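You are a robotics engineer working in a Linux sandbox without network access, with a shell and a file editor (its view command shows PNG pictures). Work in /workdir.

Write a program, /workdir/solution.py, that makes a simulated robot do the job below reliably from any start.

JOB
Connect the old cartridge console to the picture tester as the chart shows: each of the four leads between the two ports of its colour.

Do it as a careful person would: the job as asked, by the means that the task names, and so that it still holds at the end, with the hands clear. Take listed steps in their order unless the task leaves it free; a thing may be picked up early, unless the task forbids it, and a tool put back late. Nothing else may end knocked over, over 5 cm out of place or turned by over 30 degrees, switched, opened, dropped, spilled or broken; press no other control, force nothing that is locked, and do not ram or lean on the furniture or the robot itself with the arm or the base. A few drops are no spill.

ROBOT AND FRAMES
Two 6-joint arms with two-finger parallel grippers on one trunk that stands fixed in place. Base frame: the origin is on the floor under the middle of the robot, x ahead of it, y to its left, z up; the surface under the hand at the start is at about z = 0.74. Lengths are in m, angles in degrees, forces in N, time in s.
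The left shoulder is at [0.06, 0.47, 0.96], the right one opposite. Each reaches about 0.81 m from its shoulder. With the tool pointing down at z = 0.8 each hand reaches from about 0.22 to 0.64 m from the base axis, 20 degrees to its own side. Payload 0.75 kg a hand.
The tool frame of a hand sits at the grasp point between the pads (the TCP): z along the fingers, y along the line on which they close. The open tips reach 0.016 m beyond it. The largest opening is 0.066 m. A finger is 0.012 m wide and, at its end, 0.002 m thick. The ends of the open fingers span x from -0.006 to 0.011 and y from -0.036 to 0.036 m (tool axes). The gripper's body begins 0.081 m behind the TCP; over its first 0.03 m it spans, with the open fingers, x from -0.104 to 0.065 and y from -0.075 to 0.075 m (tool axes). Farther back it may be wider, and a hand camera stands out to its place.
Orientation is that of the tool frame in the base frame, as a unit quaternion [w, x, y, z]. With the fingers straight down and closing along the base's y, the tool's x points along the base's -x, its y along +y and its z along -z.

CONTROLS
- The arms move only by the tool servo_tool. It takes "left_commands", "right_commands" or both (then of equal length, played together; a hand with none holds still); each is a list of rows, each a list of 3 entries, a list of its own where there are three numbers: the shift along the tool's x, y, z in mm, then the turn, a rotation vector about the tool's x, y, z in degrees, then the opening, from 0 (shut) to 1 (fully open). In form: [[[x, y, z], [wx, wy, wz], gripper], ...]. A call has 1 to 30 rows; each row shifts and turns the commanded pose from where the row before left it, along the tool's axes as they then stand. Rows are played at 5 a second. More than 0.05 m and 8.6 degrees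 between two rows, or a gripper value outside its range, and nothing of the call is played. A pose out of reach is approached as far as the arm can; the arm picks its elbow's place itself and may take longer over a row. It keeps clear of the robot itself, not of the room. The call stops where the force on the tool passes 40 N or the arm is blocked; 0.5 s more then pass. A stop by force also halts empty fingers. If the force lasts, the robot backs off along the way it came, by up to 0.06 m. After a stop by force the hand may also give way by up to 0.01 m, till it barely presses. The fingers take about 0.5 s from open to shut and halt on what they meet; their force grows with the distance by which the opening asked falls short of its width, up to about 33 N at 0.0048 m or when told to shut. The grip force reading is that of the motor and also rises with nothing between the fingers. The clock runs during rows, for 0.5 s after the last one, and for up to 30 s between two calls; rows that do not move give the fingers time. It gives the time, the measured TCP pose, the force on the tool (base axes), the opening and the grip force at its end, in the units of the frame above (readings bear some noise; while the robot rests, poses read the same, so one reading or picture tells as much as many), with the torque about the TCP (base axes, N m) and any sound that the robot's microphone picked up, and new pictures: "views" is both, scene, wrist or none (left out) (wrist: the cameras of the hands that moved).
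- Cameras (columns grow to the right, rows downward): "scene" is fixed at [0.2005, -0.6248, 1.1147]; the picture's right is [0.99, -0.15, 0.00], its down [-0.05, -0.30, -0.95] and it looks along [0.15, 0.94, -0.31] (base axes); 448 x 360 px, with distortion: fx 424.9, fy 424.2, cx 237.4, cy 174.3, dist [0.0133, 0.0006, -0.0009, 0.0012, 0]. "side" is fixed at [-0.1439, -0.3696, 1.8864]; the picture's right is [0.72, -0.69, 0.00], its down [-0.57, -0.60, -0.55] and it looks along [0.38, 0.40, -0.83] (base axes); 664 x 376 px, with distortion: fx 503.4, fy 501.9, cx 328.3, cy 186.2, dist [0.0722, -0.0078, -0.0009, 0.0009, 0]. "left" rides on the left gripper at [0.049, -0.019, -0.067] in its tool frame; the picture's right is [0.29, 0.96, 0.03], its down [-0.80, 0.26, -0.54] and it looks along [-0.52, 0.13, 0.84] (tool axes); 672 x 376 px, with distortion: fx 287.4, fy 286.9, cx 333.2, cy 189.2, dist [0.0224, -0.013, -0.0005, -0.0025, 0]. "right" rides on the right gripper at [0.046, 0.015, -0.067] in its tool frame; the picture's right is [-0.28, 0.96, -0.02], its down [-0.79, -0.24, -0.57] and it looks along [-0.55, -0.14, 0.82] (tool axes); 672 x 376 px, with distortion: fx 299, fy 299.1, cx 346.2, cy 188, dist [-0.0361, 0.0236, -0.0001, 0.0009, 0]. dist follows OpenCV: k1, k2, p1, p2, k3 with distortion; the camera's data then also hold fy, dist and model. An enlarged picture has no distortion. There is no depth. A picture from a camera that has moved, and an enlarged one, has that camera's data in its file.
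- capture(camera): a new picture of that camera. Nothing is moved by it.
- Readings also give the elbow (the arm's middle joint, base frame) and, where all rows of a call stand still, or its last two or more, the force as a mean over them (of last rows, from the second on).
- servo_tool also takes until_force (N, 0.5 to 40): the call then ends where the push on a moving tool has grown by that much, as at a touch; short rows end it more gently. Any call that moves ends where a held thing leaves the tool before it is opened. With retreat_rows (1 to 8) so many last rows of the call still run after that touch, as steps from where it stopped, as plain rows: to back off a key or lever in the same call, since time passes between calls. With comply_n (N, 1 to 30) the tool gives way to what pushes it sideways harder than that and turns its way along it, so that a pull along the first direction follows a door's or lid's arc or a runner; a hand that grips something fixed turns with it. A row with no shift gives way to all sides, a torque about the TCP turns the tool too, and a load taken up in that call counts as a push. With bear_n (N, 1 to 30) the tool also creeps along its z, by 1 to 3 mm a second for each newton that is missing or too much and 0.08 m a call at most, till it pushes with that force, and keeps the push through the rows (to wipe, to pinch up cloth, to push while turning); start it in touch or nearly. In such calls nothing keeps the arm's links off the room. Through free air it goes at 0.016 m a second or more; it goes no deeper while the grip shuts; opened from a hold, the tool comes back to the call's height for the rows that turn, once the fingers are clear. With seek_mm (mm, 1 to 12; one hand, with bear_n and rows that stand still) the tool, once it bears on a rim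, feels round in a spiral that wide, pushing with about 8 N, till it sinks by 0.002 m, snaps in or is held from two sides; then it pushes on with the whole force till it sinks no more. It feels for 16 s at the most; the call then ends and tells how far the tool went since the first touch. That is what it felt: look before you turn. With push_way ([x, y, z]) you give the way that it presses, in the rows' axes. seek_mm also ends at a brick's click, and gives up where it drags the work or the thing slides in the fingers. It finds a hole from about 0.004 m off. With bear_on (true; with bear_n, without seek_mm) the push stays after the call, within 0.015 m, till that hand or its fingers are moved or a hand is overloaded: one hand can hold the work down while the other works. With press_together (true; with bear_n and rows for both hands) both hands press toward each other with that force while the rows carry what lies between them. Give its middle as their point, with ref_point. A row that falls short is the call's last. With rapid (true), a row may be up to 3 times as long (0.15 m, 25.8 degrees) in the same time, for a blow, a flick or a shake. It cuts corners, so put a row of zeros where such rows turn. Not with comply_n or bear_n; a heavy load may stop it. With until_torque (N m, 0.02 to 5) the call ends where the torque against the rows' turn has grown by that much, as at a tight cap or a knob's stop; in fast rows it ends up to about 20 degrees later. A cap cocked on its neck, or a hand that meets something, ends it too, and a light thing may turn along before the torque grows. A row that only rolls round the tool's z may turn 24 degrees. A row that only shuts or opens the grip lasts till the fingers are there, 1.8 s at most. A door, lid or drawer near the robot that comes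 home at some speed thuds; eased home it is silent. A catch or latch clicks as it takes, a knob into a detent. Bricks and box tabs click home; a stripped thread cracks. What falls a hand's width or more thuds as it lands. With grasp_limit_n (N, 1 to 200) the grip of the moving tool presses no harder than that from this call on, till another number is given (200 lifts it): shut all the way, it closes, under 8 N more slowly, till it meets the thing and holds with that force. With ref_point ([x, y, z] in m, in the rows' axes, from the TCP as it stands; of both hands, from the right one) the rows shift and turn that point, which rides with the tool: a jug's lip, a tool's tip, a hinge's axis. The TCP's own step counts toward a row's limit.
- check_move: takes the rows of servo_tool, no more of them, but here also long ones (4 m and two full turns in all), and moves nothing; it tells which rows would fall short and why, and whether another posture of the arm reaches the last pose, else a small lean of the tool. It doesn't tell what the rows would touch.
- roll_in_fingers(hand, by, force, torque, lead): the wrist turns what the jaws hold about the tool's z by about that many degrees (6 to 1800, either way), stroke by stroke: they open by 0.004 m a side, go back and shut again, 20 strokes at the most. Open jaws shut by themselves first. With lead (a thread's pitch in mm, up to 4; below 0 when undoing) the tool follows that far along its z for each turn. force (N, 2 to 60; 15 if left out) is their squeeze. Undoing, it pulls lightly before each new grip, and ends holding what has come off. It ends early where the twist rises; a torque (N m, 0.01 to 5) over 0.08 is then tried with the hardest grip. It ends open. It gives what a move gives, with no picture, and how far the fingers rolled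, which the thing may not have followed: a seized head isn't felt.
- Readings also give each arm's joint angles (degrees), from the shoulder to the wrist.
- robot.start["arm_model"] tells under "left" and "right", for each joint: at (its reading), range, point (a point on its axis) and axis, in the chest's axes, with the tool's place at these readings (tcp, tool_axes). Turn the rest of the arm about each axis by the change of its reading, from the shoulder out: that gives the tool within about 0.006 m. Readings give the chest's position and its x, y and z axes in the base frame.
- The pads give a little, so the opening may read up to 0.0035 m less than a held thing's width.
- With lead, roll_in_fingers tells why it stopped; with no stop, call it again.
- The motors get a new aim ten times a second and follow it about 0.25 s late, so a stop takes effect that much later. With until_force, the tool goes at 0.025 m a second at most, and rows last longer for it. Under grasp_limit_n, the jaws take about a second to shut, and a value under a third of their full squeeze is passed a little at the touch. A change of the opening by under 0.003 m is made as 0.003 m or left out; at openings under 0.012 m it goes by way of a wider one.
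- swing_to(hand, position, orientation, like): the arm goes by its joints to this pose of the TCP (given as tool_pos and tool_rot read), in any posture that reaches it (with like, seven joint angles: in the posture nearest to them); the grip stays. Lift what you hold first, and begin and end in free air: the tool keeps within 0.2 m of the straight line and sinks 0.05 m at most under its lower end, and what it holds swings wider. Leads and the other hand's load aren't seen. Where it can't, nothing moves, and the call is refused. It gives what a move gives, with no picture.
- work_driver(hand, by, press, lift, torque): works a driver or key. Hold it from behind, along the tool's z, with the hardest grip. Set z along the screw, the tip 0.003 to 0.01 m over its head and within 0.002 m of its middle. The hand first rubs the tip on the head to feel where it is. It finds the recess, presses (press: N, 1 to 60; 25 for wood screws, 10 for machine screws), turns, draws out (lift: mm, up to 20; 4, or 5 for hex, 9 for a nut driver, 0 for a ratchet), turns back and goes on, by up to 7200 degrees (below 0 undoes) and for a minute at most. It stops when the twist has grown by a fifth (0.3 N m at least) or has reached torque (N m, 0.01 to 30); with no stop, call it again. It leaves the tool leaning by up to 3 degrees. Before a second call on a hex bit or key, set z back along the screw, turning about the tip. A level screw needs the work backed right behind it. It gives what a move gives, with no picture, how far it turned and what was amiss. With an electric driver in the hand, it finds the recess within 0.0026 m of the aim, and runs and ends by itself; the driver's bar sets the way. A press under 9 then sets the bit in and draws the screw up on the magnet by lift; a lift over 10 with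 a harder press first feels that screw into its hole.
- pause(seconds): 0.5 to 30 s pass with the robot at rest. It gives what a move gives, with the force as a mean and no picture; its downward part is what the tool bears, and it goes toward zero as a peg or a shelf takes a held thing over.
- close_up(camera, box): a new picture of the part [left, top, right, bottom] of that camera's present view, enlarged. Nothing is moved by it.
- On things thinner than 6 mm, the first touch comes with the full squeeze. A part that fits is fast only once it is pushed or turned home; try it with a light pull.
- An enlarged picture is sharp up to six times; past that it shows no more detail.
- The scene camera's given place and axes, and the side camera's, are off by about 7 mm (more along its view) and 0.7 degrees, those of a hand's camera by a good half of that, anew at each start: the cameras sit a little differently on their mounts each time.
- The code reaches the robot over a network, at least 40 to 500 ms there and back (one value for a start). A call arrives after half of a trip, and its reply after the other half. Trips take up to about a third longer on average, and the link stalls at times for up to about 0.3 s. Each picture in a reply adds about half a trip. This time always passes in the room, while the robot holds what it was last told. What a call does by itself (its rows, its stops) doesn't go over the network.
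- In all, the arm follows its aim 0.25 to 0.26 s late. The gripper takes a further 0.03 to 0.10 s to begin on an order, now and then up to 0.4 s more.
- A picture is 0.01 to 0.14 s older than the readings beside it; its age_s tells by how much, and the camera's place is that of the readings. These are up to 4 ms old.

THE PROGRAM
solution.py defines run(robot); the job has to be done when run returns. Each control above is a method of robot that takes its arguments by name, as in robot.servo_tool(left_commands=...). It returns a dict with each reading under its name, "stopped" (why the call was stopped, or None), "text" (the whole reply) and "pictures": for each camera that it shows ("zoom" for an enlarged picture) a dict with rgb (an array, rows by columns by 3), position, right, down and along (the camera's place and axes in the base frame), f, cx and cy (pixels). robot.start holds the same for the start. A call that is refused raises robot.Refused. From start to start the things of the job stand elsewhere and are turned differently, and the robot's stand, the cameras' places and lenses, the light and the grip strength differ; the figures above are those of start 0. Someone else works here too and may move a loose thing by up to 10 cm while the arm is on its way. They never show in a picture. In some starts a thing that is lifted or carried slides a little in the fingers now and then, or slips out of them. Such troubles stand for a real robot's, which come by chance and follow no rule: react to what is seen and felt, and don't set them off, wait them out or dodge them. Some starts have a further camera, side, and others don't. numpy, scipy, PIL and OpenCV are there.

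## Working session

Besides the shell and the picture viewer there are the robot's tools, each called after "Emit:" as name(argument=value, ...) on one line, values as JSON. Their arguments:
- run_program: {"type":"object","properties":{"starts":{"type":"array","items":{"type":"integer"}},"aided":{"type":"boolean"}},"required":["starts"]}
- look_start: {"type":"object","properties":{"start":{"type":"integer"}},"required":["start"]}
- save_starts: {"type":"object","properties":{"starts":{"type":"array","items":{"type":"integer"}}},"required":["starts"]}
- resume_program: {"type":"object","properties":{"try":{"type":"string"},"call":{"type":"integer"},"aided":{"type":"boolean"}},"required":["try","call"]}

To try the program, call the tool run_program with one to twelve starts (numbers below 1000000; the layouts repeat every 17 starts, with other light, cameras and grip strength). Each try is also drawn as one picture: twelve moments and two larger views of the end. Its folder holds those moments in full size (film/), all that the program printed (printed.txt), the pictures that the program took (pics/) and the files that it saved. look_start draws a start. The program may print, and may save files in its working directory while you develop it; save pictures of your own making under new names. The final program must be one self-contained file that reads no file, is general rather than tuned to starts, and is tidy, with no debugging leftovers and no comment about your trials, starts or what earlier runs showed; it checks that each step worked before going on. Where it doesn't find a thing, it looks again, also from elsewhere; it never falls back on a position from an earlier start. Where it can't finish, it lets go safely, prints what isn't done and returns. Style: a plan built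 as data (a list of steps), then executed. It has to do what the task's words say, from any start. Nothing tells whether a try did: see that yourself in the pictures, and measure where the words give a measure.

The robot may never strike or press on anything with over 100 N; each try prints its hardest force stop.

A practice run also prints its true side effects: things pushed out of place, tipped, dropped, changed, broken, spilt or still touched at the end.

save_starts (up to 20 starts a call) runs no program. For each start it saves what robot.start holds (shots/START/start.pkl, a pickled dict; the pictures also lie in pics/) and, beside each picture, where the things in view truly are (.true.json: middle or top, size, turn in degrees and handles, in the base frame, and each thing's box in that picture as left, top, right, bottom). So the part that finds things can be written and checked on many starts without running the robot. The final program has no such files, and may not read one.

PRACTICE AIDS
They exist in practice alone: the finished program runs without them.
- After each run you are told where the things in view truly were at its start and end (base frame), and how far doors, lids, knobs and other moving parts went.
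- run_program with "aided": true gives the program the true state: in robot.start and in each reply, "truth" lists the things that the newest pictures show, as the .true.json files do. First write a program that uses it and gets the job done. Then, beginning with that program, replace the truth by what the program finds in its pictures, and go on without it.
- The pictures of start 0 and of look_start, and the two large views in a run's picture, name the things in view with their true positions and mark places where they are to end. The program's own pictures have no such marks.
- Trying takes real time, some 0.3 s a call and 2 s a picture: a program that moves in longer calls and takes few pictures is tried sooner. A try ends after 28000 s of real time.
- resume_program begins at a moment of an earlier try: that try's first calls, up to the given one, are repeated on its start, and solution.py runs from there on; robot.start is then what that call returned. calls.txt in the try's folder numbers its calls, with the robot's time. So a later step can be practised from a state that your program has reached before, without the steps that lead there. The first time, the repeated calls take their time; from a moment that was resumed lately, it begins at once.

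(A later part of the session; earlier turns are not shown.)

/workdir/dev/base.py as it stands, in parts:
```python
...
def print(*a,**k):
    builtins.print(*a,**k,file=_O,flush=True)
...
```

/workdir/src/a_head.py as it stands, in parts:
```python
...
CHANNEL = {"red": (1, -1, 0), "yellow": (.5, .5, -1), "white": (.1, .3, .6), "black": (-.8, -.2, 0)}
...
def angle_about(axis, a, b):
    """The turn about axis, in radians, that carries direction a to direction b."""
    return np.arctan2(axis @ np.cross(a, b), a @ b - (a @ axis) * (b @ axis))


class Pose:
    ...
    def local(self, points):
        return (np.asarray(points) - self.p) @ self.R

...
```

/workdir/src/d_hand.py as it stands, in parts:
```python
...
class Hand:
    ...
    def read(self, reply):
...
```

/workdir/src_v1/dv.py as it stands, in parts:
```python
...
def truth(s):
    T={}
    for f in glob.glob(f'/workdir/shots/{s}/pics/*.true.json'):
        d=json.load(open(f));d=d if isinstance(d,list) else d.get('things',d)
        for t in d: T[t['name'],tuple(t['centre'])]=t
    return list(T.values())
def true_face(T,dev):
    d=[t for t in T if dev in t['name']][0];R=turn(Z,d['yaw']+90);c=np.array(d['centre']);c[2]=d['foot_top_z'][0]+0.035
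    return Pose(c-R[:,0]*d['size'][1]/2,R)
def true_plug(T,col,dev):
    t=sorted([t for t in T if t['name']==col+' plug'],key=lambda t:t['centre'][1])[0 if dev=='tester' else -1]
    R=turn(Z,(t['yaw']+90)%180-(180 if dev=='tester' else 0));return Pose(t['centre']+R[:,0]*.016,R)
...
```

```bash
cd /workdir && cat src/b_vision.py src/c_find.py src/f_run.py
```

```text
# ---------------------------------------------------------------- fitting outlines to pictures

Edge = namedtuple("Edge", "colour points along outward")
Fit = namedtuple("Fit", "pose share count")


class Picture:
    """An undistorted picture, with the camera's place corrected by mount (camera axes)."""

    def __init__(self, shot, mount):
        self.rgb = shot["rgb"].astype(np.float32)
        self.size = np.array(self.rgb.shape[1::-1])
        self.f, self.centre = shot["f"], np.array([shot["cx"], shot["cy"]])
        R = rotation(rotation_vector(np.c_[shot["right"], shot["down"], shot["along"]]))
        self.camera = Pose(shot["position"] + R @ mount, R)
        self.clear = np.pad(np.ones(self.size[::-1] - 6, np.float32), 3)
        self.gradients = {}

    def project(self, points):
        local = self.camera.local(points)
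        return local[..., :2] / np.maximum(local[..., 2:], MM) * self.f + self.centre

    def hide(self, points):
        """Disregard the part of the picture that a convex thing covers."""
        corners = np.clip(self.project(points), -5000, 5000).round().astype(np.int32)
        cv2.fillConvexPoly(self.clear, cv2.convexHull(corners), 0)

    def sees(self, points):
        pixels = self.project(points)
        return sample(self.clear, pixels.reshape(-1, *pixels.shape[-2:])).reshape(pixels.shape[:-1]) == 1

    def gradient(self, colour, blur):
        """The gradient of a colour's channel without smooth shading, in units of the picture's noise."""
        if (colour, blur) not in self.gradients:
            channel = self.rgb @ np.float32(CHANNEL[colour])
            band = cv2.GaussianBlur(channel, (0, 0), blur) - cv2.GaussianBlur(channel, (0, 0), 3 * blur)
            slope = np.dstack(np.gradient(band)[::-1])
            self.gradients[colour, blur] = slope / (3 * np.median(np.linalg.norm(slope, axis=2)) + 0.3 / blur)
        return self.gradients[colour, blur]

    def direction(self, colour, blur):
        """The gradient's direction, fading out where there is no edge."""
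        slope = self.gradient(colour, blur)
        return slope / np.sqrt(1 + np.sum(slope ** 2, 2, keepdims=True))

    def trace(self, edge):
        """An edge's pixels and its outward normals there."""
        pixels = self.project(edge.points)
        normals = unit(self.project(edge.points + edge.along * 1e-4) - pixels)[..., ::-1] * (1, -1)
        outward = self.project(edge.points + edge.outward * 1e-4) - pixels
        return pixels, normals * np.sign(np.sum(normals * outward, -1, keepdims=True))


def sample(image, pixels, interpolation=cv2.INTER_LINEAR):
    return cv2.remap(image, pixels.astype(np.float32), None, interpolation)



def panel_outline(device):
    """The rings round the ports. A panel's frame has x into the device and z up."""
    angles = np.linspace(0, 2 * np.pi, 48, endpoint=False)[:, None]

    def edges(pose, eye):
        outward = np.cos(angles) * pose.R[:, 1] + np.sin(angles) * pose.R[:, 2]
        along = np.roll(outward, 12, 0)
        for colour, place in PORTS[device].items():
            middle = pose.at(Y * place * MM)
            yield Edge(colour, middle + outward * (BLACK_RING if colour == "black" else RING), along, outward)
            if colour != "black":
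                inside = middle + outward * (HOLE if colour == "white" else RING_INSIDE)
                yield Edge(colour, inside[::2], along[::2], -outward[::2])
    return edges


def plug_outline(colour, length):
    """A plug's shoulder and so much of its two sides."""
    behind = np.linspace(1.5 * MM, length, 24)[:, None]
    radius = np.interp(behind, *PROFILE)
    angles = np.radians(np.linspace(-60, 60, 17))[:, None]

    def edges(pose, eye):
        axis = pose.R[:, 0]
        side = np.cross(axis, eye - pose.p)
        sine = radius / np.linalg.norm(side)
        side = unit(side)
        top = np.cross(side, axis)
        for sign in (1, -1):
            outward = sign * side * np.sqrt(1 - sine ** 2) + top * sine
            yield Edge(colour, pose.p - behind * axis + radius * outward, axis, outward)
        yield Edge(colour, pose.p + (RADIUS - 0.4 * MM) * (np.cos(angles) * top + np.sin(angles) * side),
                   np.cos(angles) * side - np.sin(angles) * top, axis)
    return edges


def finger_outline(width):
    """The ends of both fingers, in the tool frame."""
    def edges(pose, eye):
        for sign in (1, -1):
            for start, end, outward in FINGER_EDGES:
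                line = np.linspace(start, end, 16) * MM + Y * width / 2
                points = pose.at(line * (1, sign, 1))
                yield Edge("black", points, unit(points[1] - points[0]), pose.R @ np.multiply(outward, (1, sign, 1)))
    return edges


def finger_hulls(width):
    """Corners of each finger in the tool frame."""
    finger = MM * np.array([(6.5, 0, 16.5), (6.5, 2, 16.5), (-6.5, 0, 16.5), (20, 0, -45), (20, 25, -45),
                            (-17, 0, -45), (-17, 25, -45)]) + Y * width / 2
    return finger, finger * (1, -1, 1)


def plug_hull(length):
    """Points round so much of a plug, in its frame."""
    rim = np.array([turn(X, degrees) @ Y for degrees in range(0, 360, 20)])
    return np.vstack([rim * 4.5 * MM + X * 6 * MM, rim * 6.4 * MM, rim * 6.4 * MM - X * length])


def agreement(picture, edge, shifts=np.zeros((1, 2)), blur=1.5):
    """How well the picture's gradients match an edge, for each shift in pixels."""
    pixels, normals = picture.trace(edge)
    found = sample(picture.direction(edge.colour, blur), pixels[:, None] + shifts)
    return -np.einsum("psk,pk->s", found, normals)


def search(picture, outline, guess, reach, scales=(1,), turns=(0,)):
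    """The guess, shifted by up to reach, scaled and turned in the picture so that it matches best."""
    camera = picture.camera
    sight = guess.p - camera.p
    pixel = sight @ camera.R[:, 2] / picture.f
    blur = max(1.5, round(reach / pixel / 25))
    steps = np.linspace(-1, 1, int(reach / pixel / blur) * 2 + 1) * reach / pixel
    shifts = np.array(list(product(steps, steps)))
    matches = []
    for scale, degrees in product(scales, turns):
        pose = Pose(camera.p + sight * scale, turn(unit(sight), degrees) @ guess.R)
        scores = sum(agreement(picture, edge, shifts, blur) for edge in outline(pose, camera.p))
        matches.append((scores.max(), pose.moved(camera.R[:, :2] @ shifts[scores.argmax()] * pixel * scale)))
    return max(matches, key=lambda match: match[0])[1]


def nearest_edges(picture, edge, reach, blur):
    """Where the picture has an edge near each point of the given one, its normal and its weight."""
    pixels, normals = picture.trace(edge)
    steps = np.arange(-reach - 0.5, reach + 0.51, 0.5)
    slopes = sample(picture.gradient(edge.colour, blur), pixels[:, None] + steps[:, None] * normals[:, None],
                    cv2.INTER_CUBIC)
    fall = -np.einsum("psk,pk->ps", slopes, normals)
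    square = fall > 0.85 * np.linalg.norm(slopes, axis=2)
    peaks = (fall[:, 1:-1] >= fall[:, :-2]) & (fall[:, 1:-1] > fall[:, 2:]) & square[:, 1:-1]
    best = np.argmax(fall[:, 1:-1] * peaks * np.exp(-0.5 * (steps[1:-1] / reach) ** 2), 1) + 1
    before, peak, after = (fall[np.arange(len(fall)), best + i] for i in (-1, 0, 1))
    offsets = steps[best] + np.clip(0.25 * (before - after) / np.minimum(before - 2 * peak + after, -1e-6), -1, 1)
    return pixels + offsets[:, None] * normals, normals, np.clip(peak - 0.6, 0, 1) * peaks.any(1)


def refine(picture, outline, pose, guess, spread):
    """Fit an outline to the edges near it. spread is how far the pose may lie from the guess."""
    eye = picture.camera.p

    def points(pose):
        return np.vstack([edge.points for edge in outline(pose, eye)])

    def errors(pose):
        return np.r_[np.sum((picture.project(points(pose)) - found) * normals, 1), guess.way_to(pose) / spread]

    enlarged = np.linalg.norm(pose.p - eye) / picture.f < 0.17 * MM
    for reach, blur in [(9, 2)] * int(enlarged) + [(4, 1.5), (2.5, 1), (2, 1)]:
        parts = [nearest_edges(picture, edge, reach, blur) for edge in outline(pose, eye)]
        found, normals, weights = map(np.concatenate, zip(*parts))
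        visible = picture.sees(points(pose))
        for tolerance in reach / np.arange(1, 5):
            error = errors(pose)
            J = np.array([errors(pose.moved(step[:3], step[3:])) - error for step in np.eye(6) * 1e-6]) / 1e-6
            trust = np.r_[weights * visible / (1 + (error[:-6] / tolerance) ** 2) ** 2, np.ones(6)]
            pose = pose.moved(*np.split(-np.linalg.solve(J * trust @ J.T, J * trust @ error), 2))
    good = visible & (weights > 0.3) & (np.abs(errors(pose)[:-6]) < 1.5)
    DBG.update(xy=picture.project(points(pose)), good=good, visible=visible, err=errors(pose)[:-6], found=found, normals=normals)  #DEV
    return Fit(pose, good.sum() / max(visible.sum(), 1), good.sum())


# ---------------------------------------------------------------- finding things

def level_grid(centre, reach, step):
    line = np.arange(-round(reach / step), round(reach / step) + 1) * step
    return centre + line[:, None, None] * X + line[None, :, None] * Y


def peaks(scores, count):
    """Rows and columns of the highest local maxima."""
    places = np.argwhere((scores >= cv2.dilate(scores, np.ones((9, 9)))) & (scores > 0))
    return sorted(map(tuple, places), key=lambda place: -scores[place])[:count]


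def find_fingers(picture, tool, width):
    outline = finger_outline(width)
    start = search(picture, outline, tool, 12 * MM, np.arange(0.85, 1.16, 0.03))
    fit = refine(picture, outline, start, tool, np.repeat([0.02, 0.005], 3))
    return fit.pose if fit.share > 0.65 else None


def find_panel(picture, device, guess, reach):
    """A device's front panel: pairs of rings suggest poses, and all four rings confirm one."""
    eye, outline = picture.camera.p, panel_outline(device)
    pixel = picture.camera.local(guess.p)[2] / picture.f
    blur = max(1, round(MM / pixel))
    grid = level_grid(guess.p, reach + 0.075, 1.2 * MM)
    matches = dict.fromkeys(CHANNEL, 0)
    for edge in outline(guess, eye):
        ring = edge._replace(points=edge.points - edge.points.mean(0) + guess.p)
        for point, normal in zip(ring.points[::2], picture.trace(ring)[1][::2]):
            found = sample(picture.direction(edge.colour, blur), picture.project(grid + point - guess.p))
            matches[edge.colour] -= found @ normal
    rings = [(PORTS[device][colour] * MM, grid[place]) for colour in matches for place in peaks(matches[colour], 12)]
    poses = []
    for (first, a), (second, b) in combinations(rings, 2):
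        if first != second:
            across = (b - a) / (second - first)
            scale = np.linalg.norm(across)
            if abs(scale - 1) < 0.2 and across[1] > 0.6 * scale:
                poses.append(Pose(eye + (a - first * across - eye) / scale, rotation(Z * angle_about(Z, Y, across))))
    poses.sort(key=lambda pose: -sum(agreement(picture, edge, blur=blur + 0.5)[0] for edge in outline(pose, eye)))
    fits = [refine(picture, outline, pose, pose, np.repeat([0.03, 0.04], 3)) for pose in poses[:4]]
    DBG.update(fits=fits)  #DEV
    fits = [fit for fit in fits if fit.share > 0.55 and fit.count > 70]
    return max(fits, key=lambda fit: fit.count).pose if fits else None


def top_view(picture, grid):
    """The colours at the points of a level millimetre grid, and those of the ground round them."""
    rgb = sample(picture.rgb, np.clip(picture.project(grid), 0, picture.size - 1))
    return rgb, cv2.medianBlur(rgb.astype(np.uint8), 45)


def likeness(colour, rgb, ground):
    """From 0 to 1, how much pixels look like this colour on this ground."""
    red, green, blue = np.moveaxis(np.log((rgb + 8) / (ground + 8.0)), -1, 0)
    value = {"red": (red - green) / 0.7, "yellow": (green - blue) / 0.6, "white": blue / 0.3, "black": -red / 0.5}
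    return np.clip(2 * value[colour] - 0.7, 0, 1)


def find_plug(picture, colour, centre, reach):
    """A plug that lies on the table within reach of centre."""
    grid = level_grid(centre, reach + 0.04, MM)
    rgb, ground = top_view(picture, grid)
    like = np.where(picture.sees(grid), likeness(colour, rgb, ground), 0.3).astype(np.float32)
    border = cv2.morphologyEx(np.log(ground + np.float32(8)), cv2.MORPH_GRADIENT, np.ones((15, 15))).max(2)
    headings = [turn(Z, degrees) for degrees in range(0, 360, 10)]
    scores = []
    for R in headings:
        ahead, aside, _ = np.moveaxis(level_grid(np.zeros(3), 0.045, MM) @ R / MM, -1, 0)
        parts = [(0.85, -30, 0, 0, 5), (0.15, -45, -32, 0, 1.5),
                 (-0.5, -30, 0, 8, 11), (-0.3, 1, 18, 0, 6), (-0.3, -45, -36, 4, 8)]
        kernel = 0
        for weight, back, front, inner, outer in parts:
            inside = (ahead > back) & (ahead < front) & (np.abs(aside) >= inner) & (np.abs(aside) < outer)
            kernel = kernel + weight * inside / inside.sum()
        scores.append(cv2.filter2D(like, -1, kernel))
    best = (np.max(scores, 0) - np.clip(border - 0.15, 0, 0.12)) * picture.sees(grid)
    outline, fits = plug_outline(colour, 38 * MM), []
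    for place in peaks(best - 0.5, 4):
        guess = Pose(grid[place], headings[np.argmax([score[place] for score in scores])])
        start = search(picture, outline, guess, 8 * MM, (0.88, 0.94, 1, 1.06, 1.12), (-5, 0, 5))
        fit = refine(picture, outline, start, guess, np.array([0.02, 0.02, 0.008, 0.03, 0.03, 0.3]))
        fits.append((fit.count / 100 + best[place], fit.pose, fit.count, best[place], dict(DBG)))
    DBG.update(fits=fits)  #DEV
    fits = [fit for fit in fits if fit[0] > 1.15]
    return max(fits, key=lambda fit: fit[0])[1] if fits else None


def bare_places(picture, colour, centre):
    """Poses near centre where a plug would lie on the table clear of the other leads."""
    grid = level_grid(centre, 0.2, MM)
    rgb, ground = top_view(picture, grid)
    tint = np.diff(np.log(ground + 8.0), axis=2)
    off_table = np.abs(tint - np.median(tint[170:230, 170:230], (0, 1))).sum(2) > 0.15
    leads = np.max([likeness(other, rgb, ground) for other in CHANNEL if other != colour], 0) > 0.6
    taken = np.float32(leads | off_table | ~picture.sees(grid))
    for degrees in range(-120, 121, 20):
        R = turn(Z, degrees)
        ahead, aside, _ = np.moveaxis(level_grid(np.zeros(3), 0.045, MM) @ R / MM, -1, 0)
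        footprint = (np.abs(ahead + 15) < 26) & (np.abs(aside) < 18)
        clutter = cv2.filter2D(taken, -1, footprint / footprint.sum())
        for place, share in zip(grid[40:-40:8, 40:-40:8].reshape(-1, 3), clutter[40:-40:8, 40:-40:8].ravel()):
            if share < 0.2:
                yield Pose(place, R), share

# ---------------------------------------------------------------- the plan

Step = namedtuple("Step", "action station colour", defaults=[None])


def execute(robot, plan):
    for action, station, colour in plan:
        for _ in range(TRIES):
            TAG[0] = f"{station.device} {colour or action.__name__}"; say('==', TAG[0], 't=%.0f' % robot.t)  #DEV
            try:
                action(station, colour) if colour else action(station)
                break
            except (Setback, robot.Refused) as trouble:
                print(f"{action.__name__} {station.device} {colour or ''}: {trouble}")
                say(f'  #{robot.n} SETBACK', trouble)  #DEV
                with suppress(Setback, robot.Refused):
                    station.recover(colour)


def connections(stations):
    """The plugs still to go in. Those right before a panel come first, as other leads will cover that place."""
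    def remoteness(step):
        plug = step.station.lying.get(step.colour)
        return np.linalg.norm(plug.p - step.station.panel.at(X * -0.02)) if plug else np.inf

    return sorted((Step(Station.connect, station, colour) for station in stations
                   for colour in CHANNEL if colour not in station.seated), key=remoteness)


def run(robot):
    stations = tester, console = [Station(robot, device) for device in HAND_FOR]
    tester.other, console.other = console, tester
    execute(robot, [Step(action, station) for action in (Station.rest, Station.explore) for station in stations])
    if tester.panel and console.panel:
        execute(robot, [Step(Station.count_plugs, station) for station in stations])
        for _ in range(ROUNDS):
            plan = connections(stations)
            if plan:
                execute(robot, plan + [Step(Station.inspect, station) for station in stations])
    for step in connections(stations):
        print(f"Not done: the {step.colour} lead is not connected to the {step.station.device}.")
```

```bash
cd /workdir && cat src/spy.py src/dv.py dev/wrap.py dev/f7.py dev/f8.py; cat lib.py rep.py sheet.py t11.py
```

```text
import builtins,traceback,time,os
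_O=open('out.txt','w');LOG=[];TAG=[''];SPY=[None];os.makedirs('m',exist_ok=True)
def say(*a): builtins.print(*a,file=_O,flush=True)
class Spy:
    def __init__(s,r): s.r=r;s.start=r.start;s.Refused=r.Refused;s.truth=r.start.get('truth');s.n=0;s.t=0;SPY[0]=s
    def __getattr__(s,name):
        def call(**k):
            res=getattr(s.r,name)(**k);s.n+=1;s.t=res.get('t',s.t);s.truth=res.get('truth',s.truth)
            if res.get('heard') or res.get('stopped'): say(f'   #{s.n} EVENT',name,res.get('heard'),res.get('stopped'))
            LOG.append(dict(name=name,args=k,res=res,tag=TAG[0],n=s.n));return res
        return call
    def dump(s): pickle.dump(dict(start=s.start,log=LOG,marks=MARKS,cases=CASES),open('log.pkl','wb'))
MARKS=[]
def mm(v,d=1): return '['+' '.join(f'{x*1000:.{d}f}' for x in v)+']'
def ff(v,d=1): return '['+' '.join(f'{x:.{d}f}' for x in v)+']'
def note(kind,st,*a):
    n=SPY[0].n;h=st.hand;o=[]
    def keep(ds): MARKS.append((n,TAG[0]+' '+kind,[{k:d[k] for k in('xy','good','visible')} for d in ds]))
    def tipinfo(col,panel=None,held=None):
        port=(panel or st.panel)@Pose(Y*PORTS[st.device][col]*MM);t=port.inverse()@h.pose@(held or st.held)@Pose(X*BARREL[col])
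        return f'tip{mm(t.p)} ang{ff(np.degrees(t.R[1:,0]))} F{ff(h.force@port.R,0)}'
    if kind=='panel':
        o=[a[1] and mm(a[1].p,0)+ff(np.degrees(rotation_vector(a[1].R))),[(int(f.count),round(float(f.share),2)) for f in DBG['fits']]];keep([])
    elif kind in('survey','lying'):
        fs=sorted(DBG['fits'],key=lambda f:-f[0]);keep([f[4] for f in fs[:1]])
        o=[a[2],a[1] and mm(a[1].p,0)+' %.0f'%np.degrees(angle_about(Z,X,a[1].R[:,0])),[(int(f[2]),round(float(f[3]),2)) for f in fs[:2]]]
    elif kind=='held':
        keep([DBG]);p=h.pose.inverse()@a[1].pose
        o=[mm(p.p),'tilt %.1f yaw %.1f'%(np.degrees(np.arcsin(p.R[2,0])),np.degrees(p.R[1,0])),a[1].count,round(a[1].share,2),tipinfo(a[2],held=p),'f%.0f'%a[0].f]
    elif kind=='port':
        keep([DBG]);o=['d'+mm(st.panel.local(a[1].pose.p)),a[1].count,round(a[1].share,2),tipinfo(a[2],panel=a[1].pose)]
    elif kind=='down':
        pl=st.lying[a[2]];o=['err'+mm((h.pose.p-a[0].p)@pl.R),'F'+ff(h.force,0),'toolz'+ff(np.degrees(np.arcsin(a[1].R[:2,2])),0),'flip' if a[1].R[0,0]<0 else '','room%.0f'%(st.clearance(a[0])*1000)]
    elif kind=='inspect': keep([DBG]);o=[a[2],mm(st.port(a[2]).local(a[1].pose.p)),a[1].count,round(a[1].share,2)]
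    elif kind=='shut': o=[h.width]
    elif kind=='lay':
        P=a[1].at(np.array([[x,y,0] for x in np.linspace(-.04,.008,12) for y in(-.006,.006)]));keep([dict(xy=a[0].project(P),good=np.ones(24),visible=np.ones(24))])
        o=[mm(a[1].p,0),'%.0f'%np.degrees(angle_about(Z,X,a[1].R[:,0])),round(float(a[3]),3)]
    elif a and isinstance(a[0],str) and a[0] in CHANNEL: o=[tipinfo(a[0]),*a[1:]]
    else: o=a
    say(f'  #{n} {kind}',*o)
CASES=[]
def _rec(f):
    def g(pic,*a):
        r=f(pic,*a);enc=lambda x:('P',x.p,x.R) if isinstance(x,Pose) else x
        CASES.append(dict(f=f.__name__,n=SPY[0].n,cam=pic.camera.p,clear=cv2.imencode('.png',pic.clear.astype(np.uint8))[1],args=[enc(x) for x in a],res=enc(r),tag=TAG[0]));return r
    return g
find_plug=_rec(find_plug);find_panel=_rec(find_panel)
def restore(robot,run,n):
    """Stations as they were after call n of an earlier run."""
    D=pickle.load(open(f'/workdir/runs/{run}/log.pkl','rb'));robot.start=D['start'];L=D['log'][:n]
    S=[Station(robot,d) for d in HAND_FOR];S[0].other,S[1].other=S[1],S[0]
    for s in S:
        h=s.hand
        for l in L:
            a,r=l['args'],l['res']
            if 'left_tool_pos' in r: h.read(r)
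            if a.get('hand')==h.side:
                w,*v=a['orientation'];h.aim=Pose(a['position'],Rotation.from_quat([*v,w]).as_matrix())
            for sh,sp,g in a.get(h.side+'_commands',[]) if l['name']=='servo_tool' else []:
                b=h.chain.joints(h.aim);h.aim=h.aim@Pose(np.array(sh)*MM,rotation(np.radians(sp)));h.opening=g;h.lag=np.clip(h.lag+h.chain.joints(h.aim)-b,-h.PLAY,h.PLAY)
            if r.get('stopped') and (a.get('hand')==h.side or h.side+'_commands' in a): h.aim=h.pose
            if a.get('camera')==h.side and not h.mount.any():
                h.shoot=lambda:Picture(r['pictures']['zoom'],h.mount);h.calibrate();del h.shoot
        h.sounds=[]
        for c in D['cases']:
            if c['n']<=n and c['res'] and L[c['n']-1]['args']['camera']==h.side:
                if c['f']=='find_panel': s.panel=Pose(*c['res'][1:])
                else: s.lying[c['args'][0]]=Pose(*c['res'][1:]).level()
        s.seated={l['tag'].split()[1] for l in L if 'snap' in str(l['res'].get('heard')) and l['tag'].startswith(s.device)}
    return S
def tdev(robot,dev):
    t=[t for t in robot.truth or [] if dev in t['name']];return t and (t[0]['centre'],t[0]['yaw'],t[0]['tilt'])
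import json,glob,pickle,sys
import numpy as np
np.set_printoptions(precision=4, suppress=True, linewidth=200)
def truth(s):
    T={}
    for f in glob.glob(f'/workdir/shots/{s}/pics/*.true.json'):
        d=json.load(open(f));d=d if isinstance(d,list) else d.get('things',d)
        for t in d: T[t['name'],tuple(t['centre'])]=t
    return list(T.values())
def true_face(T,dev):
    d=[t for t in T if dev in t['name']][0];R=turn(Z,d['yaw']+90);c=np.array(d['centre']);c[2]=d['foot_top_z'][0]+0.035
    return Pose(c-R[:,0]*d['size'][1]/2,R)
def true_plug(T,col,dev):
    t=sorted([t for t in T if t['name']==col+' plug'],key=lambda t:t['centre'][1])[0 if dev=='tester' else -1]
    R=turn(Z,(t['yaw']+90)%180-(180 if dev=='tester' else 0));return Pose(t['centre']+R[:,0]*.016,R)
DBG={}
def bgr(pic): return cv2.cvtColor(pic.rgb.astype(np.uint8),cv2.COLOR_RGB2BGR)
def mark(im,d=None):
    d=d or DBG
    for (x,y),g,v in zip(d['xy'],d['good'],d['visible']):
        if v: cv2.circle(im,(int(x*16),int(y*16)),14,(0,255,0) if g else (255,0,255),-1,cv2.LINE_AA,4)
    return im
def sheet(ims,cols,w,out='a.png'):
    ims=[cv2.resize(i,(w,w*ims[0].shape[0]//ims[0].shape[1]),interpolation=cv2.INTER_AREA) for i in ims]
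    while len(ims)%cols: ims.append(ims[0]*0)
    cv2.imwrite('/workdir/v/'+out,np.vstack([np.hstack(ims[i:i+cols]) for i in range(0,len(ims),cols)]))
def label(im,t): cv2.putText(im,t,(4,18),0,.6,(0,255,0),2);return im
def toolpose(r,h):
    w,*v=r[h+'_tool_rot'];return Pose(r[h+'_tool_pos'],Rotation.from_quat([*v,w]).as_matrix())
def looks(pat,rx):
    import re
    for d in sorted(glob.glob('/workdir/runs/'+pat)):
        D=pickle.load(open(d+'/log.pkl','rb'));last=D['start'];s=int(d.split('start')[1])
        T=[];[T.append(t) for l in [dict(res=last)]+D['log'] for t in l['res'].get('truth') or [] if t not in T]
        for l in D['log']:
            if 'left_tool_pos' in l['res']: last=l['res']
            if l['name']=='close_up' and re.search(rx,l['tag']+' #%d'%l['n']):
                h=l['args']['camera'];yield dict(s=s,h=h,tag=l['tag'],n=l['n'],shot=l['res']['pictures']['zoom'],tool=toolpose(last,h),w=last[h+'_gripper_width'],T=T,l=l)
def cases(pat,f,ns=None):
    dec=lambda x:Pose(x[1],x[2]) if isinstance(x,tuple) and len(x)==3 and isinstance(x[0],str) else x
    for d in sorted(glob.glob('/workdir/runs/'+pat)):
        D=pickle.load(open(d+'/log.pkl','rb'))
        for c in D['cases']:
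            if c['f']==f and (ns is None or c['n'] in ns):
                l=D['log'][c['n']-1];pic=Picture(l['res']['pictures']['zoom'],np.zeros(3));pic.camera.p=c['cam'];pic.clear=cv2.imdecode(c['clear'],0).astype(np.float32)
                yield d.split('start')[1],c['n'],pic,[dec(x) for x in c['args']],dec(c['res'])
_run=run
def run(robot):
    robot=Spy(robot);t=time.process_time()
    try: _run(robot)
    except Exception: say('CRASH',traceback.format_exc())
    finally: say('END cpu %.0f'%(time.process_time()-t));robot.dump()
def run(robot):
  robot=Spy(robot)
  try:
    S=[Station(robot,d) for d in HAND_FOR];S[0].other,S[1].other=S[1],S[0]
    for s in S: s.hand.park()
    S[0].explore();s=S[1];s.seek_panel();s.draw_near()
    for c in ('red','black'):
        TAG[0]=s.device+' '+c;say('==',TAG[0]);s.connect(c);say(tdev(robot,'console'))
  except Exception: say(traceback.format_exc())
  finally: robot.dump()
def run(robot):
  robot=Spy(robot)
  try:
    n=[l['n'] for l in pickle.load(open('/workdir/runs/028_start4/log.pkl','rb'))['log'] if l['res'].get('t',0)<=robot.start['t']+.05][-1] if False else {0:177,1:212,2:224}[int(np.argmin([abs(robot.start['t']-pickle.load(open('/workdir/runs/028_start4/log.pkl','rb'))['log'][k-1]['res']['t']) for k in(177,212,224)]))]
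    s=restore(robot,'028_start4',n)[1];h=s.hand;c='red';s.held=grip_pose(37).inverse();s.held.p=np.array([13,0,22.4])*MM
    s.see_held(c,2*MM);s.see_port(c);s.see_port(c);t=time.time()
    r=robot.servo_tool(left_commands=[[[0,0,0],[0,0,0],0]]*10,bear_n=20,seek_mm=4,push_way=(s.panel.R[:,0]@h.pose.R).tolist());h.read(r);say([x for x in r['text'].split('\n') if not x.startswith(('left_','right_','chest'))])
    note('after',s,c);s.see_held(c,2*MM);s.see_port(c);say(tdev(robot,'console'))
  except Exception: say(traceback.format_exc())
  finally: robot.dump()
import os
for f in ('a_head','b_vision','c_find','d_hand','dv'):
    if os.path.exists(f'/workdir/src/{f}.py'): exec(compile(open(f'/workdir/src/{f}.py').read(),f'/workdir/src/{f}.py','exec'))
import sys,glob,re
for g in sys.argv[1:]:
  for d in sorted(glob.glob(f'/workdir/runs/{g}*'),key=lambda d:int(d.split('start')[1])):
    print('#####',d.split('/')[-1]);txt=open(d+'/out.txt').read()
    for b in txt.split('== ')[1:]:
        L=b.split('\n');o=[]
        for i,l in enumerate(L):
            if ' lay ' in l: o.append('aside')
            if ' shut ' in l and not 0.0088<float(l.split()[-1])<0.0106: o.append('w'+l.split()[-1])
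            if ' roll ' in l: o.append('T'+re.search(r'tilt (\S+)',L[i-1]).group(1)[:-2])
            if 'SETBACK' in l or 'CRASH' in l: o.append(l.strip()[:110])
            if 'EVENT' in l and 'snap None' not in l: o.append(l.strip()[:90])
        n=b.count(' feel ')//2
        if n>1: o.append('feel%d'%n)
        p=[l for l in L if ' push ' in l]
        if p: m=re.search(r'push (\S+) tip\[(\S+).*F(\[.*\])',p[-1]);o.append('p%s/%s'%m.group(1,2))
        if 'inspect' in L[0]: o+=[' '.join(re.search(r'inspect (\w)\w+ \[(\S+).*\] (\d+)',l).groups()) for l in L[1:] if ' inspect ' in l]
        if o: print('',L[0][0]+L[0].split()[1][:3],*o,end=' |')
    print(txt[txt.rfind('END'):].strip(),txt[txt.find('CRASH'):][:900] if 'CRASH' in txt else '')
import sys,pickle,glob,re,cv2,numpy as np
# usage: sheet.py out cols width tagregex runglob...
out,cols,w,rx=sys.argv[1],int(sys.argv[2]),int(sys.argv[3]),sys.argv[4]
ims=[]
for g in sys.argv[5:]:
  for d in sorted(glob.glob('runs/'+g)):
    D=pickle.load(open(d+'/log.pkl','rb'))
    for l in D['log']:
        ms=[m for m in D.get('marks',[]) if m[0]==l['n']];tag=(ms[0][1] if ms else l['tag'])+' #%d'%l['n']
        if l['name']=='close_up' and re.search(rx,tag):
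            im=cv2.cvtColor(l['res']['pictures']['zoom']['rgb'],cv2.COLOR_RGB2BGR)
            for m in ms:
              for k in m[2]:
                for (x,y),gd,v in zip(k['xy'],k['good'],k['visible']):
                    if v: cv2.circle(im,(int(x*16),int(y*16)),14,(0,255,0) if gd else (255,0,255),-1,cv2.LINE_AA,4)
            im=cv2.resize(im,(w,w*378//672),interpolation=cv2.INTER_AREA)
            cv2.putText(im,d.split('start')[1]+' '+tag,(3,12),0,.4,(0,255,0),1);ims.append(im)
print(len(ims));ims=ims[:24]
while len(ims)%cols: ims.append(ims[0]*0)
cv2.imwrite('v/'+out,np.vstack([np.hstack(ims[i:i+cols]) for i in range(0,len(ims),cols)]))
exec(open('lib.py').read());exec(open('src/e_job.py').read())
import types,time
for s in range(17):
    r=types.SimpleNamespace(start=pickle.load(open(f'shots/{s}/start.pkl','rb')));T=truth(s)
    S=[Station(r,d) for d in HAND_FOR];S[0].other,S[1].other=S[1],S[0]
    for x in S: x.panel=true_face(T,x.device)
    t=time.time();c=S[1];home=c.panel;w=c.workplace();t=time.time()-t;M=Pose(RIM.mean(0));o=[s,'%.1fs'%t,w and np.round((c.panel@M).way_to(w@M)[[0,1,5]]*[1000,1000,57.3])]
    for x in S[::-1]:
        c.panel=(w or home) if x is c else home
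        o.append('|')
        for col in PORTS[x.device]:
            m,roll,h=x.teamwork(x.panel,col);o.append('%s%d(r%s%s)'%(col[0],m*1000,roll,' x%d t%d h%d'%(h.at(FINGERTIP.p)[0]*1000+.5,np.degrees(np.arccos(-h.R[2,2]))+.5,abs(np.degrees(angle_about(Z,X,h.R[:,2])))+.5) if h and col==('red' if x is c else 'white') else ''))
        x.seated=set(CHANNEL)
    print(*o)
```

View /workdir/start0/pics/000_side.png

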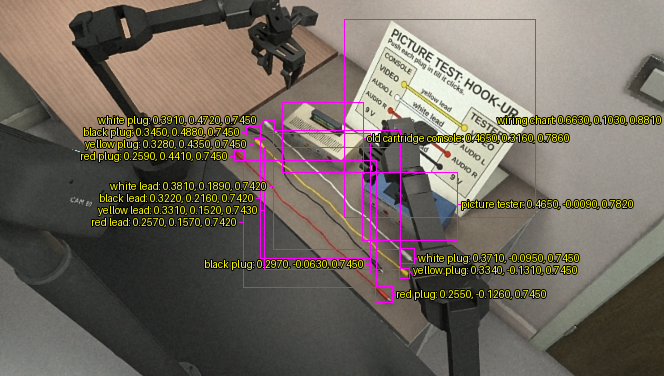

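```bash
cd /workdir && ls runs | tail -30 | tr '\n' ' '; echo; cut -c1-170 runs/028_start4/out.txt | grep -v sink | head -150
```

```text
010_start1 011_start1 012_start1 013_start1 014_start1 015_start1 016_start1 017_start1 018_start1 019_start11 019_start13 019_start17 019_start2 019_start3 019_start9 020_start1 021_start0 021_start2 021_start3 022_start3 023_start1 023_start11 023_start3 024_start3 025_start3 026_start0 027_start0 028_start10 028_start4 029_start4 
  #10 panel [457 -93 766][3.3 1.2 10.7] [(264, 1.0), (264, 1.0), (264, 1.0), (264, 1.0)]
  #12 panel [458 -91 767][3.5 1.0 10.8] [(205, 1.0), (205, 1.0), (205, 1.0), (205, 1.0)]
  #20 panel [459 197 758][-0.7 1.0 4.3] [(264, 1.0), (264, 1.0), (264, 1.0), (264, 1.0)]
  #22 panel [463 190 765][-1.4 1.3 4.3] [(261, 0.99), (261, 0.99), (261, 0.99), (261, 0.99)]
  #22 workplace ['[-42.1 36.2 0.0 0.0 0.0 -418.9]']
  #32 shut 0.0182
  #34 slid [-10.9 -0.7 -2.2 15.2 21.6 -65.8] [16.7 -8.9 0.5]
  #37 slid [-1.2 -3.4 -0.6 -10.4 -0.9 3.1] [16.6 -4.3 6.1] 0.0217
  #47 panel [412 209 762][-0.9 2.0 -3.2] [(263, 1.0), (263, 1.0), (263, 1.0), (263, 1.0)]
  #49 panel [413 205 765][-1.1 1.6 -3.4] [(264, 1.0), (264, 1.0), (264, 1.0), (264, 1.0)]
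  #49 slid [7.8 20.8 0.4 14.7 -31.3 -284.8] ([0.474, 0.183, 0.784], -97.0, 0)
  #49 workplace ['[-13.2 10.6 0.0 0.0 0.0 -209.4]']
  #56 shut 0.0179
  #58 slid [-13.9 -7.0 -1.8 14.1 20.9 -111.6] [18.6 -8.0 2.8]
  #61 slid [-5.2 -7.7 0.4 -10.1 2.7 -6.3] [17.5 4.1 9.8] 0.0201
  #71 panel [401 215 760][-0.5 1.3 -3.4] [(264, 1.0), (264, 1.0), (264, 1.0), (264, 1.0)]
  #73 panel [402 207 765][-1.0 1.6 -3.6] [(263, 1.0), (263, 1.0), (263, 1.0), (263, 1.0)]
  #73 slid [-1.9 8.5 -0.1 13.0 -30.4 -206.8] ([0.462, 0.185, 0.784], -97.0, 0)
  #73 workplace ['[1.8 10.6 0.0 0.0 0.0 -209.4]']
  #80 shut 0.0179
  #82 slid [-2.0 -6.4 0.9 -3.1 -2.5 -107.4] [7.3 -2.3 6.9]
  #85 slid [-2.1 -6.4 0.7 -16.3 -5.0 -7.7] [1.1 7.8 1.7] 0.0201
  #95 panel [399 216 759][-0.5 1.2 -2.8] [(264, 1.0), (264, 1.0), (264, 1.0), (264, 1.0)]
  #97 panel [401 208 765][-1.2 1.2 -2.9] [(263, 1.0), (263, 1.0), (263, 1.0), (263, 1.0)]
  #97 slid [3.3 9.8 0.2 18.0 -24.3 -221.7] ([0.461, 0.186, 0.784], -96.0, 0)
== console red
  #100 survey red [255 301 728] 95 [(63, 0.95), (32, 0.75)]
  #103 lying red [264 312 730] 97 [(63, 0.99), (31, 0.76)]
  #105 lying red [266 312 734] 97 [(63, 0.95), (30, 0.77)]
  #112 down err[0.5 -0.2 5.0] F[-5 5 12] toolz[35 7]  room38
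  #113 shut 0.0099
  #114 hold 4 -25 ['[50 -72 27]', '[0.00 0.71 -0.71]', '[0.87 -0.35 -0.35]']
  #118 panel [397 198 778][3.1 3.3 -7.5] [(208, 0.79), (203, 0.77), (204, 0.77), (66, 0.34)]
  #125 hover [-1.7 -12.5 36.6] [5.1 6.2 -1.5] [50 53 57 37 38 -115]
  #126 bear [8.7 -1.6 4.5] [-2.3 -4.3 14.8] [50 57 56 46 31 -125]
  #132 panel [404 203 769][-2.1 0.9 -3.1] [(144, 1.0), (79, 0.37), (31, 0.14), (47, 0.23)]
  #133 held [12.6 -0.0 23.1] tilt 37.0 yaw -0.3 52 1.0 tip[-32.9 35.1 57.1] ang[0.6 -2.6] F[0 0 1] f704
  #133 roll -25
  #139 held [13.1 -0.0 22.3] tilt 36.8 yaw -0.5 52 1.0 tip[-12.4 1.3 5.0] ang[1.2 -2.5] F[0 1 1] f1245
  #140 port d[-1.6 1.7 0.7] 57 0.79 tip[-11.1 -0.4 4.2] ang[0.9 -2.1] F[0 1 1]
  #149 port d[1.0 0.4 0.3] 74 0.73 tip[-3.9 0.7 -0.9] ang[1.1 -1.2] F[1 0 1]
  #158 port d[0.3 0.7 0.4] 75 0.82 tip[-5.0 -0.1 -1.1] ang[0.3 -0.6] F[2 -3 -2]
  #167 port d[-0.1 0.0 0.4] 76 0.75 tip[-1.9 -0.3 0.9] ang[0.6 -0.3] F[1 -1 -2]
  #168 adv tip[-0.8 -1.0 1.5] ang[-0.5 0.4] F[-1 1 2]
  #169 adv tip[-0.3 -0.3 -0.0] ang[0.7 -0.6] F[-1 2 2]
  #170 feel tip[0.7 0.8 -0.1] ang[0.8 -0.6] F[-5 1 0]
  #171 feel tip[1.1 0.7 -0.2] ang[1.0 -0.6] F[-7 0 1]
  #172 held [13.2 -0.0 22.5] tilt 36.9 yaw -0.2 53 0.98 tip[1.4 0.6 -0.3] ang[0.6 -0.6] F[-7 0 1] f1140
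  #173 port d[0.4 -0.0 -0.3] 79 0.72 tip[0.9 0.6 0.1] ang[0.5 -0.8] F[-7 0 1]
  #178 port d[-0.5 0.2 0.3] 79 0.74 tip[-2.7 0.1 2.0] ang[-0.0 -0.2] F[2 -1 -3]
  #179 adv tip[-1.3 -0.9 3.0] ang[-0.1 0.0] F[-1 2 0]
  #180 adv tip[-0.1 -1.1 2.5] ang[-0.3 0.1] F[-2 2 0]
  #181 feel tip[0.3 -0.7 2.1] ang[0.0 0.0] F[-9 4 1]
  #182 feel tip[0.3 -0.4 2.4] ang[-0.2 0.3] F[-10 3 0]
  #183 held [12.9 -0.0 22.4] tilt 37.2 yaw -0.1 51 0.98 tip[0.0 -0.5 2.3] ang[-0.3 -0.1] F[-10 3 0] f1130
  #184 port d[0.0 0.2 -0.4] 80 0.71 tip[-0.0 -0.7 2.6] ang[-0.3 -0.1] F[-10 3 0]
  #191 port d[0.1 -0.1 0.1] 75 0.72 tip[-2.0 0.5 -1.9] ang[0.1 0.0] F[1 1 1]
  #192 adv tip[-0.9 -0.1 -3.2] ang[0.2 -0.2] F[-2 1 1]
  #193 adv tip[-0.1 -1.7 -2.4] ang[0.3 -0.3] F[-2 1 -1]
  #194 feel tip[0.0 -1.9 -2.5] ang[-0.2 -0.1] F[-7 0 -1]
  #195 feel tip[0.1 -2.0 -2.4] ang[0.2 -0.3] F[-9 2 -4]
  #196 held [13.0 0.1 22.2] tilt 37.2 yaw -0.3 51 0.98 tip[0.1 -2.0 -2.2] ang[0.3 -0.3] F[-9 2 -4] f1140
  #197 port d[0.2 0.0 0.2] 71 0.75 tip[-0.0 -2.0 -2.4] ang[0.3 -0.3] F[-9 2 -4]
  #202 port d[-0.2 0.2 0.5] 79 0.77 tip[-3.8 0.1 -0.7] ang[0.0 -0.2] F[1 0 -2]
  #203 adv tip[-0.5 0.1 1.3] ang[-0.0 0.3] F[-0 0 -1]
  #204 feel tip[0.0 -0.1 1.7] ang[-0.1 0.4] F[-5 1 -2]
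  #205 feel tip[0.1 0.1 1.7] ang[0.0 0.4] F[-7 0 -1]
  #206 held [13.0 -0.0 22.5] tilt 37.0 yaw -0.2 51 0.98 tip[0.3 0.2 1.5] ang[0.0 0.6] F[-7 0 -1] f1140
  #207 port d[0.2 0.3 -0.7] 78 0.7 tip[0.0 -0.1 2.2] ang[0.0 0.5] F[-7 0 -1]
  #215 port d[-0.2 -0.6 0.3] 76 0.72 tip[-1.9 0.4 3.2] ang[0.1 0.0] F[-3 1 1]
  #216 adv tip[0.1 -1.2 3.8] ang[0.3 0.0] F[-6 4 2]
  #217 feel tip[0.2 -1.4 3.5] ang[0.5 0.0] F[-9 4 4]
  #218 feel tip[0.3 -1.4 3.4] ang[0.0 0.1] F[-12 2 3]
  #219 held [12.9 0.0 22.2] tilt 36.9 yaw -0.2 52 1.0 tip[0.0 -1.4 3.5] ang[0.1 0.2] F[-12 2 3] f1140
  #220 port d[-0.0 0.2 -0.3] 76 0.7 tip[0.1 -1.5 3.8] ang[0.1 0.1] F[-12 2 3]
  #225 port d[0.0 0.2 0.4] 77 0.76 tip[-2.5 -0.1 -4.6] ang[-0.0 -0.1] F[-2 1 1]
  #226 adv tip[-2.7 -0.0 -4.8] ang[-0.0 -0.1] F[-1 1 1]
  #227 adv tip[-0.4 -0.4 -3.2] ang[0.2 0.1] F[-3 1 3]
  #228 feel tip[0.1 -1.3 -3.0] ang[0.3 0.0] F[-9 3 2]
  #229 feel tip[0.2 -1.1 -3.3] ang[0.2 -0.1] F[-14 4 4]
  #230 held [12.7 -0.0 22.3] tilt 37.9 yaw -0.3 51 0.98 tip[0.1 -1.1 -3.6] ang[0.1 -1.2] F[-14 4 4] f1140
  #231 port d[0.1 -0.0 -0.1] 72 0.73 tip[-0.0 -1.1 -3.4] ang[0.0 -1.2] F[-14 4 4]
  #238 port d[-0.0 -0.1 0.0] 80 0.71 tip[-2.2 2.2 -0.2] ang[-0.1 -0.2] F[-2 2 1]
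  #239 adv tip[-1.1 1.8 -0.3] ang[0.3 -0.1] F[-2 2 1]
  #240 adv tip[-0.7 1.4 -0.6] ang[0.0 -0.1] F[-2 2 2]
  #241 feel tip[0.5 0.8 -0.3] ang[-0.1 -0.2] F[-6 2 1]
  #242 feel tip[1.1 0.8 -0.2] ang[0.1 -0.1] F[-9 1 1]
  #243 held [13.0 -0.2 22.8] tilt 37.7 yaw -0.1 52 0.98 tip[1.5 0.8 -0.4] ang[-0.0 0.2] F[-9 1 1] f1151
  #244 port d[0.3 0.5 -0.3] 86 0.76 tip[1.3 0.3 -0.1] ang[-0.0 0.1] F[-9 1 1]
  #245 push 7 tip[1.3 0.2 -0.1] ang[-0.0 0.1] F[-7 -1 0]
  #246 push 8 tip[2.0 -0.4 -0.2] ang[-0.1 0.2] F[-9 3 0]
  #247 push 9 tip[2.4 -0.1 -0.5] ang[-0.5 0.3] F[-7 -1 -1]
  #248 push 11 tip[3.1 -0.4 -0.7] ang[-0.8 0.4] F[-10 1 -2]
  #249 push 12 tip[4.0 -0.4 -0.5] ang[-0.6 0.5] F[-11 1 1]
  #250 push 13 tip[4.6 -0.3 -0.7] ang[-0.9 0.5] F[-11 -0 -0]
  #251 push 14 tip[6.0 -0.1 -0.5] ang[-0.7 0.6] F[-11 -1 -2]
   #252 EVENT servo_tool snap None
  #252 push 15 tip[7.9 -0.3 -0.3] ang[-0.9 0.7] F[-12 -0 -4]
  #252 seated tip[7.9 -0.3 -0.3] ang[-0.9 0.7] F[-12 -0 -4]
([0.461, 0.186, 0.784], -96.0, 0)
== console black
  #267 survey black [323 361 734] 93 [(53, 0.94), (33, 0.77)]
  #271 lying black None [(42, 0.66), (24, 0.54)]
Traceback (most recent call last):
  File "solution.py", line 1268, in run
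    TAG[0]=s.device+' '+c;say('==',TAG[0]);s.connect(c);say(tdev(robot,'console'))
                                           ~~~~~~~~~^^^
  File "solution.py", line 1051, in connect
    self.fetch(colour)
    ~~~~~~~~~~^^^^^^^^
  File "solution.py", line 872, in fetch
    self.take(colour, self.any_grip(self.lying[colour]))
    ~~~~~~~~~^^^^^^^^^^^^^^^^^^^^^^^^^^^^^^^^^^^^^^^^^^^
  File "solution.py", line 808, in take
    goal = self.see_lying(colour, 0.04) @ grip
           ~~~~~~~~~~~~~~^^^^^^^^^^^^^^
  File "solution.py", line 736, in see_lying
    raise Setback("the plug is not where it was")
<run_path>.Setback: the plug is not where it was
```

```bash
cd /workdir && cat > t13.py <<'E'
exec(open('lib.py').read())
for s in range(17):
    T=truth(s);o=[s]
    for dev in ('console','tester'):
        P=true_face(T,dev);o+=[dev[0],np.round(P.p[:2]*1000),'%.0f'%np.degrees(angle_about(Z,X,P.R[:,0]))]
        for c in CHANNEL:
            q=true_plug(T,c,dev);l=P.local(q.p)*1000;o.append('%s(%d,%d,%d)'%(c[0],l[0],l[1],np.degrees(angle_about(Z,P.R[:,0],q.R[:,0]))))
    print(*o)
E
OMP_NUM_THREADS=1 python3 t13.py
```

```text
0 c [414. 309.] 8 r(-132,168,82) y(-65,152,82) w(2,180,80) b(-46,202,100) t [414. -15.] 7 r(-173,-106,-97) y(-95,-121,-96) w(-54,-89,-99) b(-125,-48,-103)
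1 c [495. 244.] 3 r(-119,235,81) y(-55,229,83) w(2,202,81) b(-104,89,68) t [484. -71.] 1 r(-177,-45,-96) y(-98,-54,-95) w(-63,-76,-97) b(-181,-188,-96)
2 c [475.  18.] -18 r(-159,215,97) y(-98,102,97) w(-91,174,96) b(-150,91,101) t [ 451. -227.] -21 r(-133,-145,-80) y(-67,-254,-80) w(-68,-182,-79) b(-14,-238,-70)
3 c [408.  53.] -2 r(-158,204,88) y(-102,134,97) w(-27,234,86) b(-116,214,90) t [ 395. -201.] 7 r(-190,-110,-101) y(-60,-197,-93) w(-82,-83,-122) b(-132,-111,-99)
4 c [471. 174.] 1 r(-189,146,92) y(-111,80,91) w(-59,112,96) b(-118,205,90) t [472. -99.] 13 r(-195,-142,-99) y(-183,-206,-103) w(-41,-207,-96) b(-143,-82,-104)
5 c [426. 123.] -6 r(-196,141,98) y(-129,197,99) w(-54,204,97) b(-146,73,101) t [ 444. -138.] 0 r(-180,-175,-88) y(-94,-127,-87) w(-41,-128,-89) b(-99,-247,-85)
6 c [442. 291.] 5 r(-165,123,90) y(-75,138,90) w(-42,132,90) b(-122,50,88) t [486. -17.] 6 r(-182,-161,-91) y(-94,-147,-91) w(-60,-155,-91) b(-159,-235,-92)
7 c [461. 159.] 3 r(-191,210,89) y(-4,201,80) w(-87,146,95) b(-142,81,98) t [ 449. -116.] 3 r(-171,-112,-91) y(-93,-104,-102) w(-11,-173,-85) b(-36,-234,-86)
8 c [469. 234.] -11 r(-182,107,98) y(-81,226,94) w(-97,126,102) b(-185,174,101) t [465. -29.] -9 r(-156,-219,-84) y(-91,-107,-88) w(-26,-197,-80) b(-122,-149,-81)
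9 c [415. 116.] -5 r(-170,119,89) y(-92,142,90) w(-35,86,91) b(-124,137,90) t [ 382. -160.] -5 r(-177,-201,-92) y(-86,-178,-90) w(-11,-234,-89) b(-120,-185,-91)
10 c [468. 240.] 1 r(-60,212,75) y(-70,145,82) w(-35,124,84) b(-119,147,85) t [434. -42.] -7 r(-143,-107,-89) y(-76,-181,-88) w(-37,-197,-88) b(-120,-176,-97)
11 c [467. 179.] -5 r(-172,134,96) y(-94,126,116) w(-21,261,87) b(-119,226,90) t [ 460. -116.] 23 r(-193,-86,-113) y(-145,-105,-117) w(-99,9,-130) b(-196,27,-151)
12 c [436. 196.] 9 r(-160,198,85) y(-80,100,89) w(6,173,81) b(-118,226,84) t [456. -41.] 4 r(-182,-176,-90) y(-50,-264,-86) w(-26,-186,-91) b(-150,-146,-91)
13 c [421. 136.] -23 r(-194,48,110) y(-46,73,65) w(-106,163,108) b(-172,167,108) t [ 391. -142.] -9 r(-125,-221,-84) y(-81,-214,-85) w(-35,-134,-86) b(-111,-106,-86)
14 c [464. 205.] 9 r(-156,115,87) y(-53,172,77) w(-17,164,77) b(-88,179,77) t [434. -60.] 0 r(-78,-232,-86) y(-74,-170,-90) w(-51,-171,-94) b(-122,-167,-92)
15 c [436. 220.] -10 r(-181,91,100) y(-106,99,101) w(-66,109,106) b(-144,80,102) t [447. -71.] 4 r(-187,-173,-94) y(-98,-185,-93) w(-4,-185,-88) b(-135,-196,-92)
16 c [418. 164.] 7 r(-162,172,88) y(-83,160,88) w(-14,174,85) b(-119,125,87) t [ 438. -143.] 0 r(-151,-137,-85) y(-73,-139,-85) w(-34,-120,-88) b(-112,-180,-86)
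```

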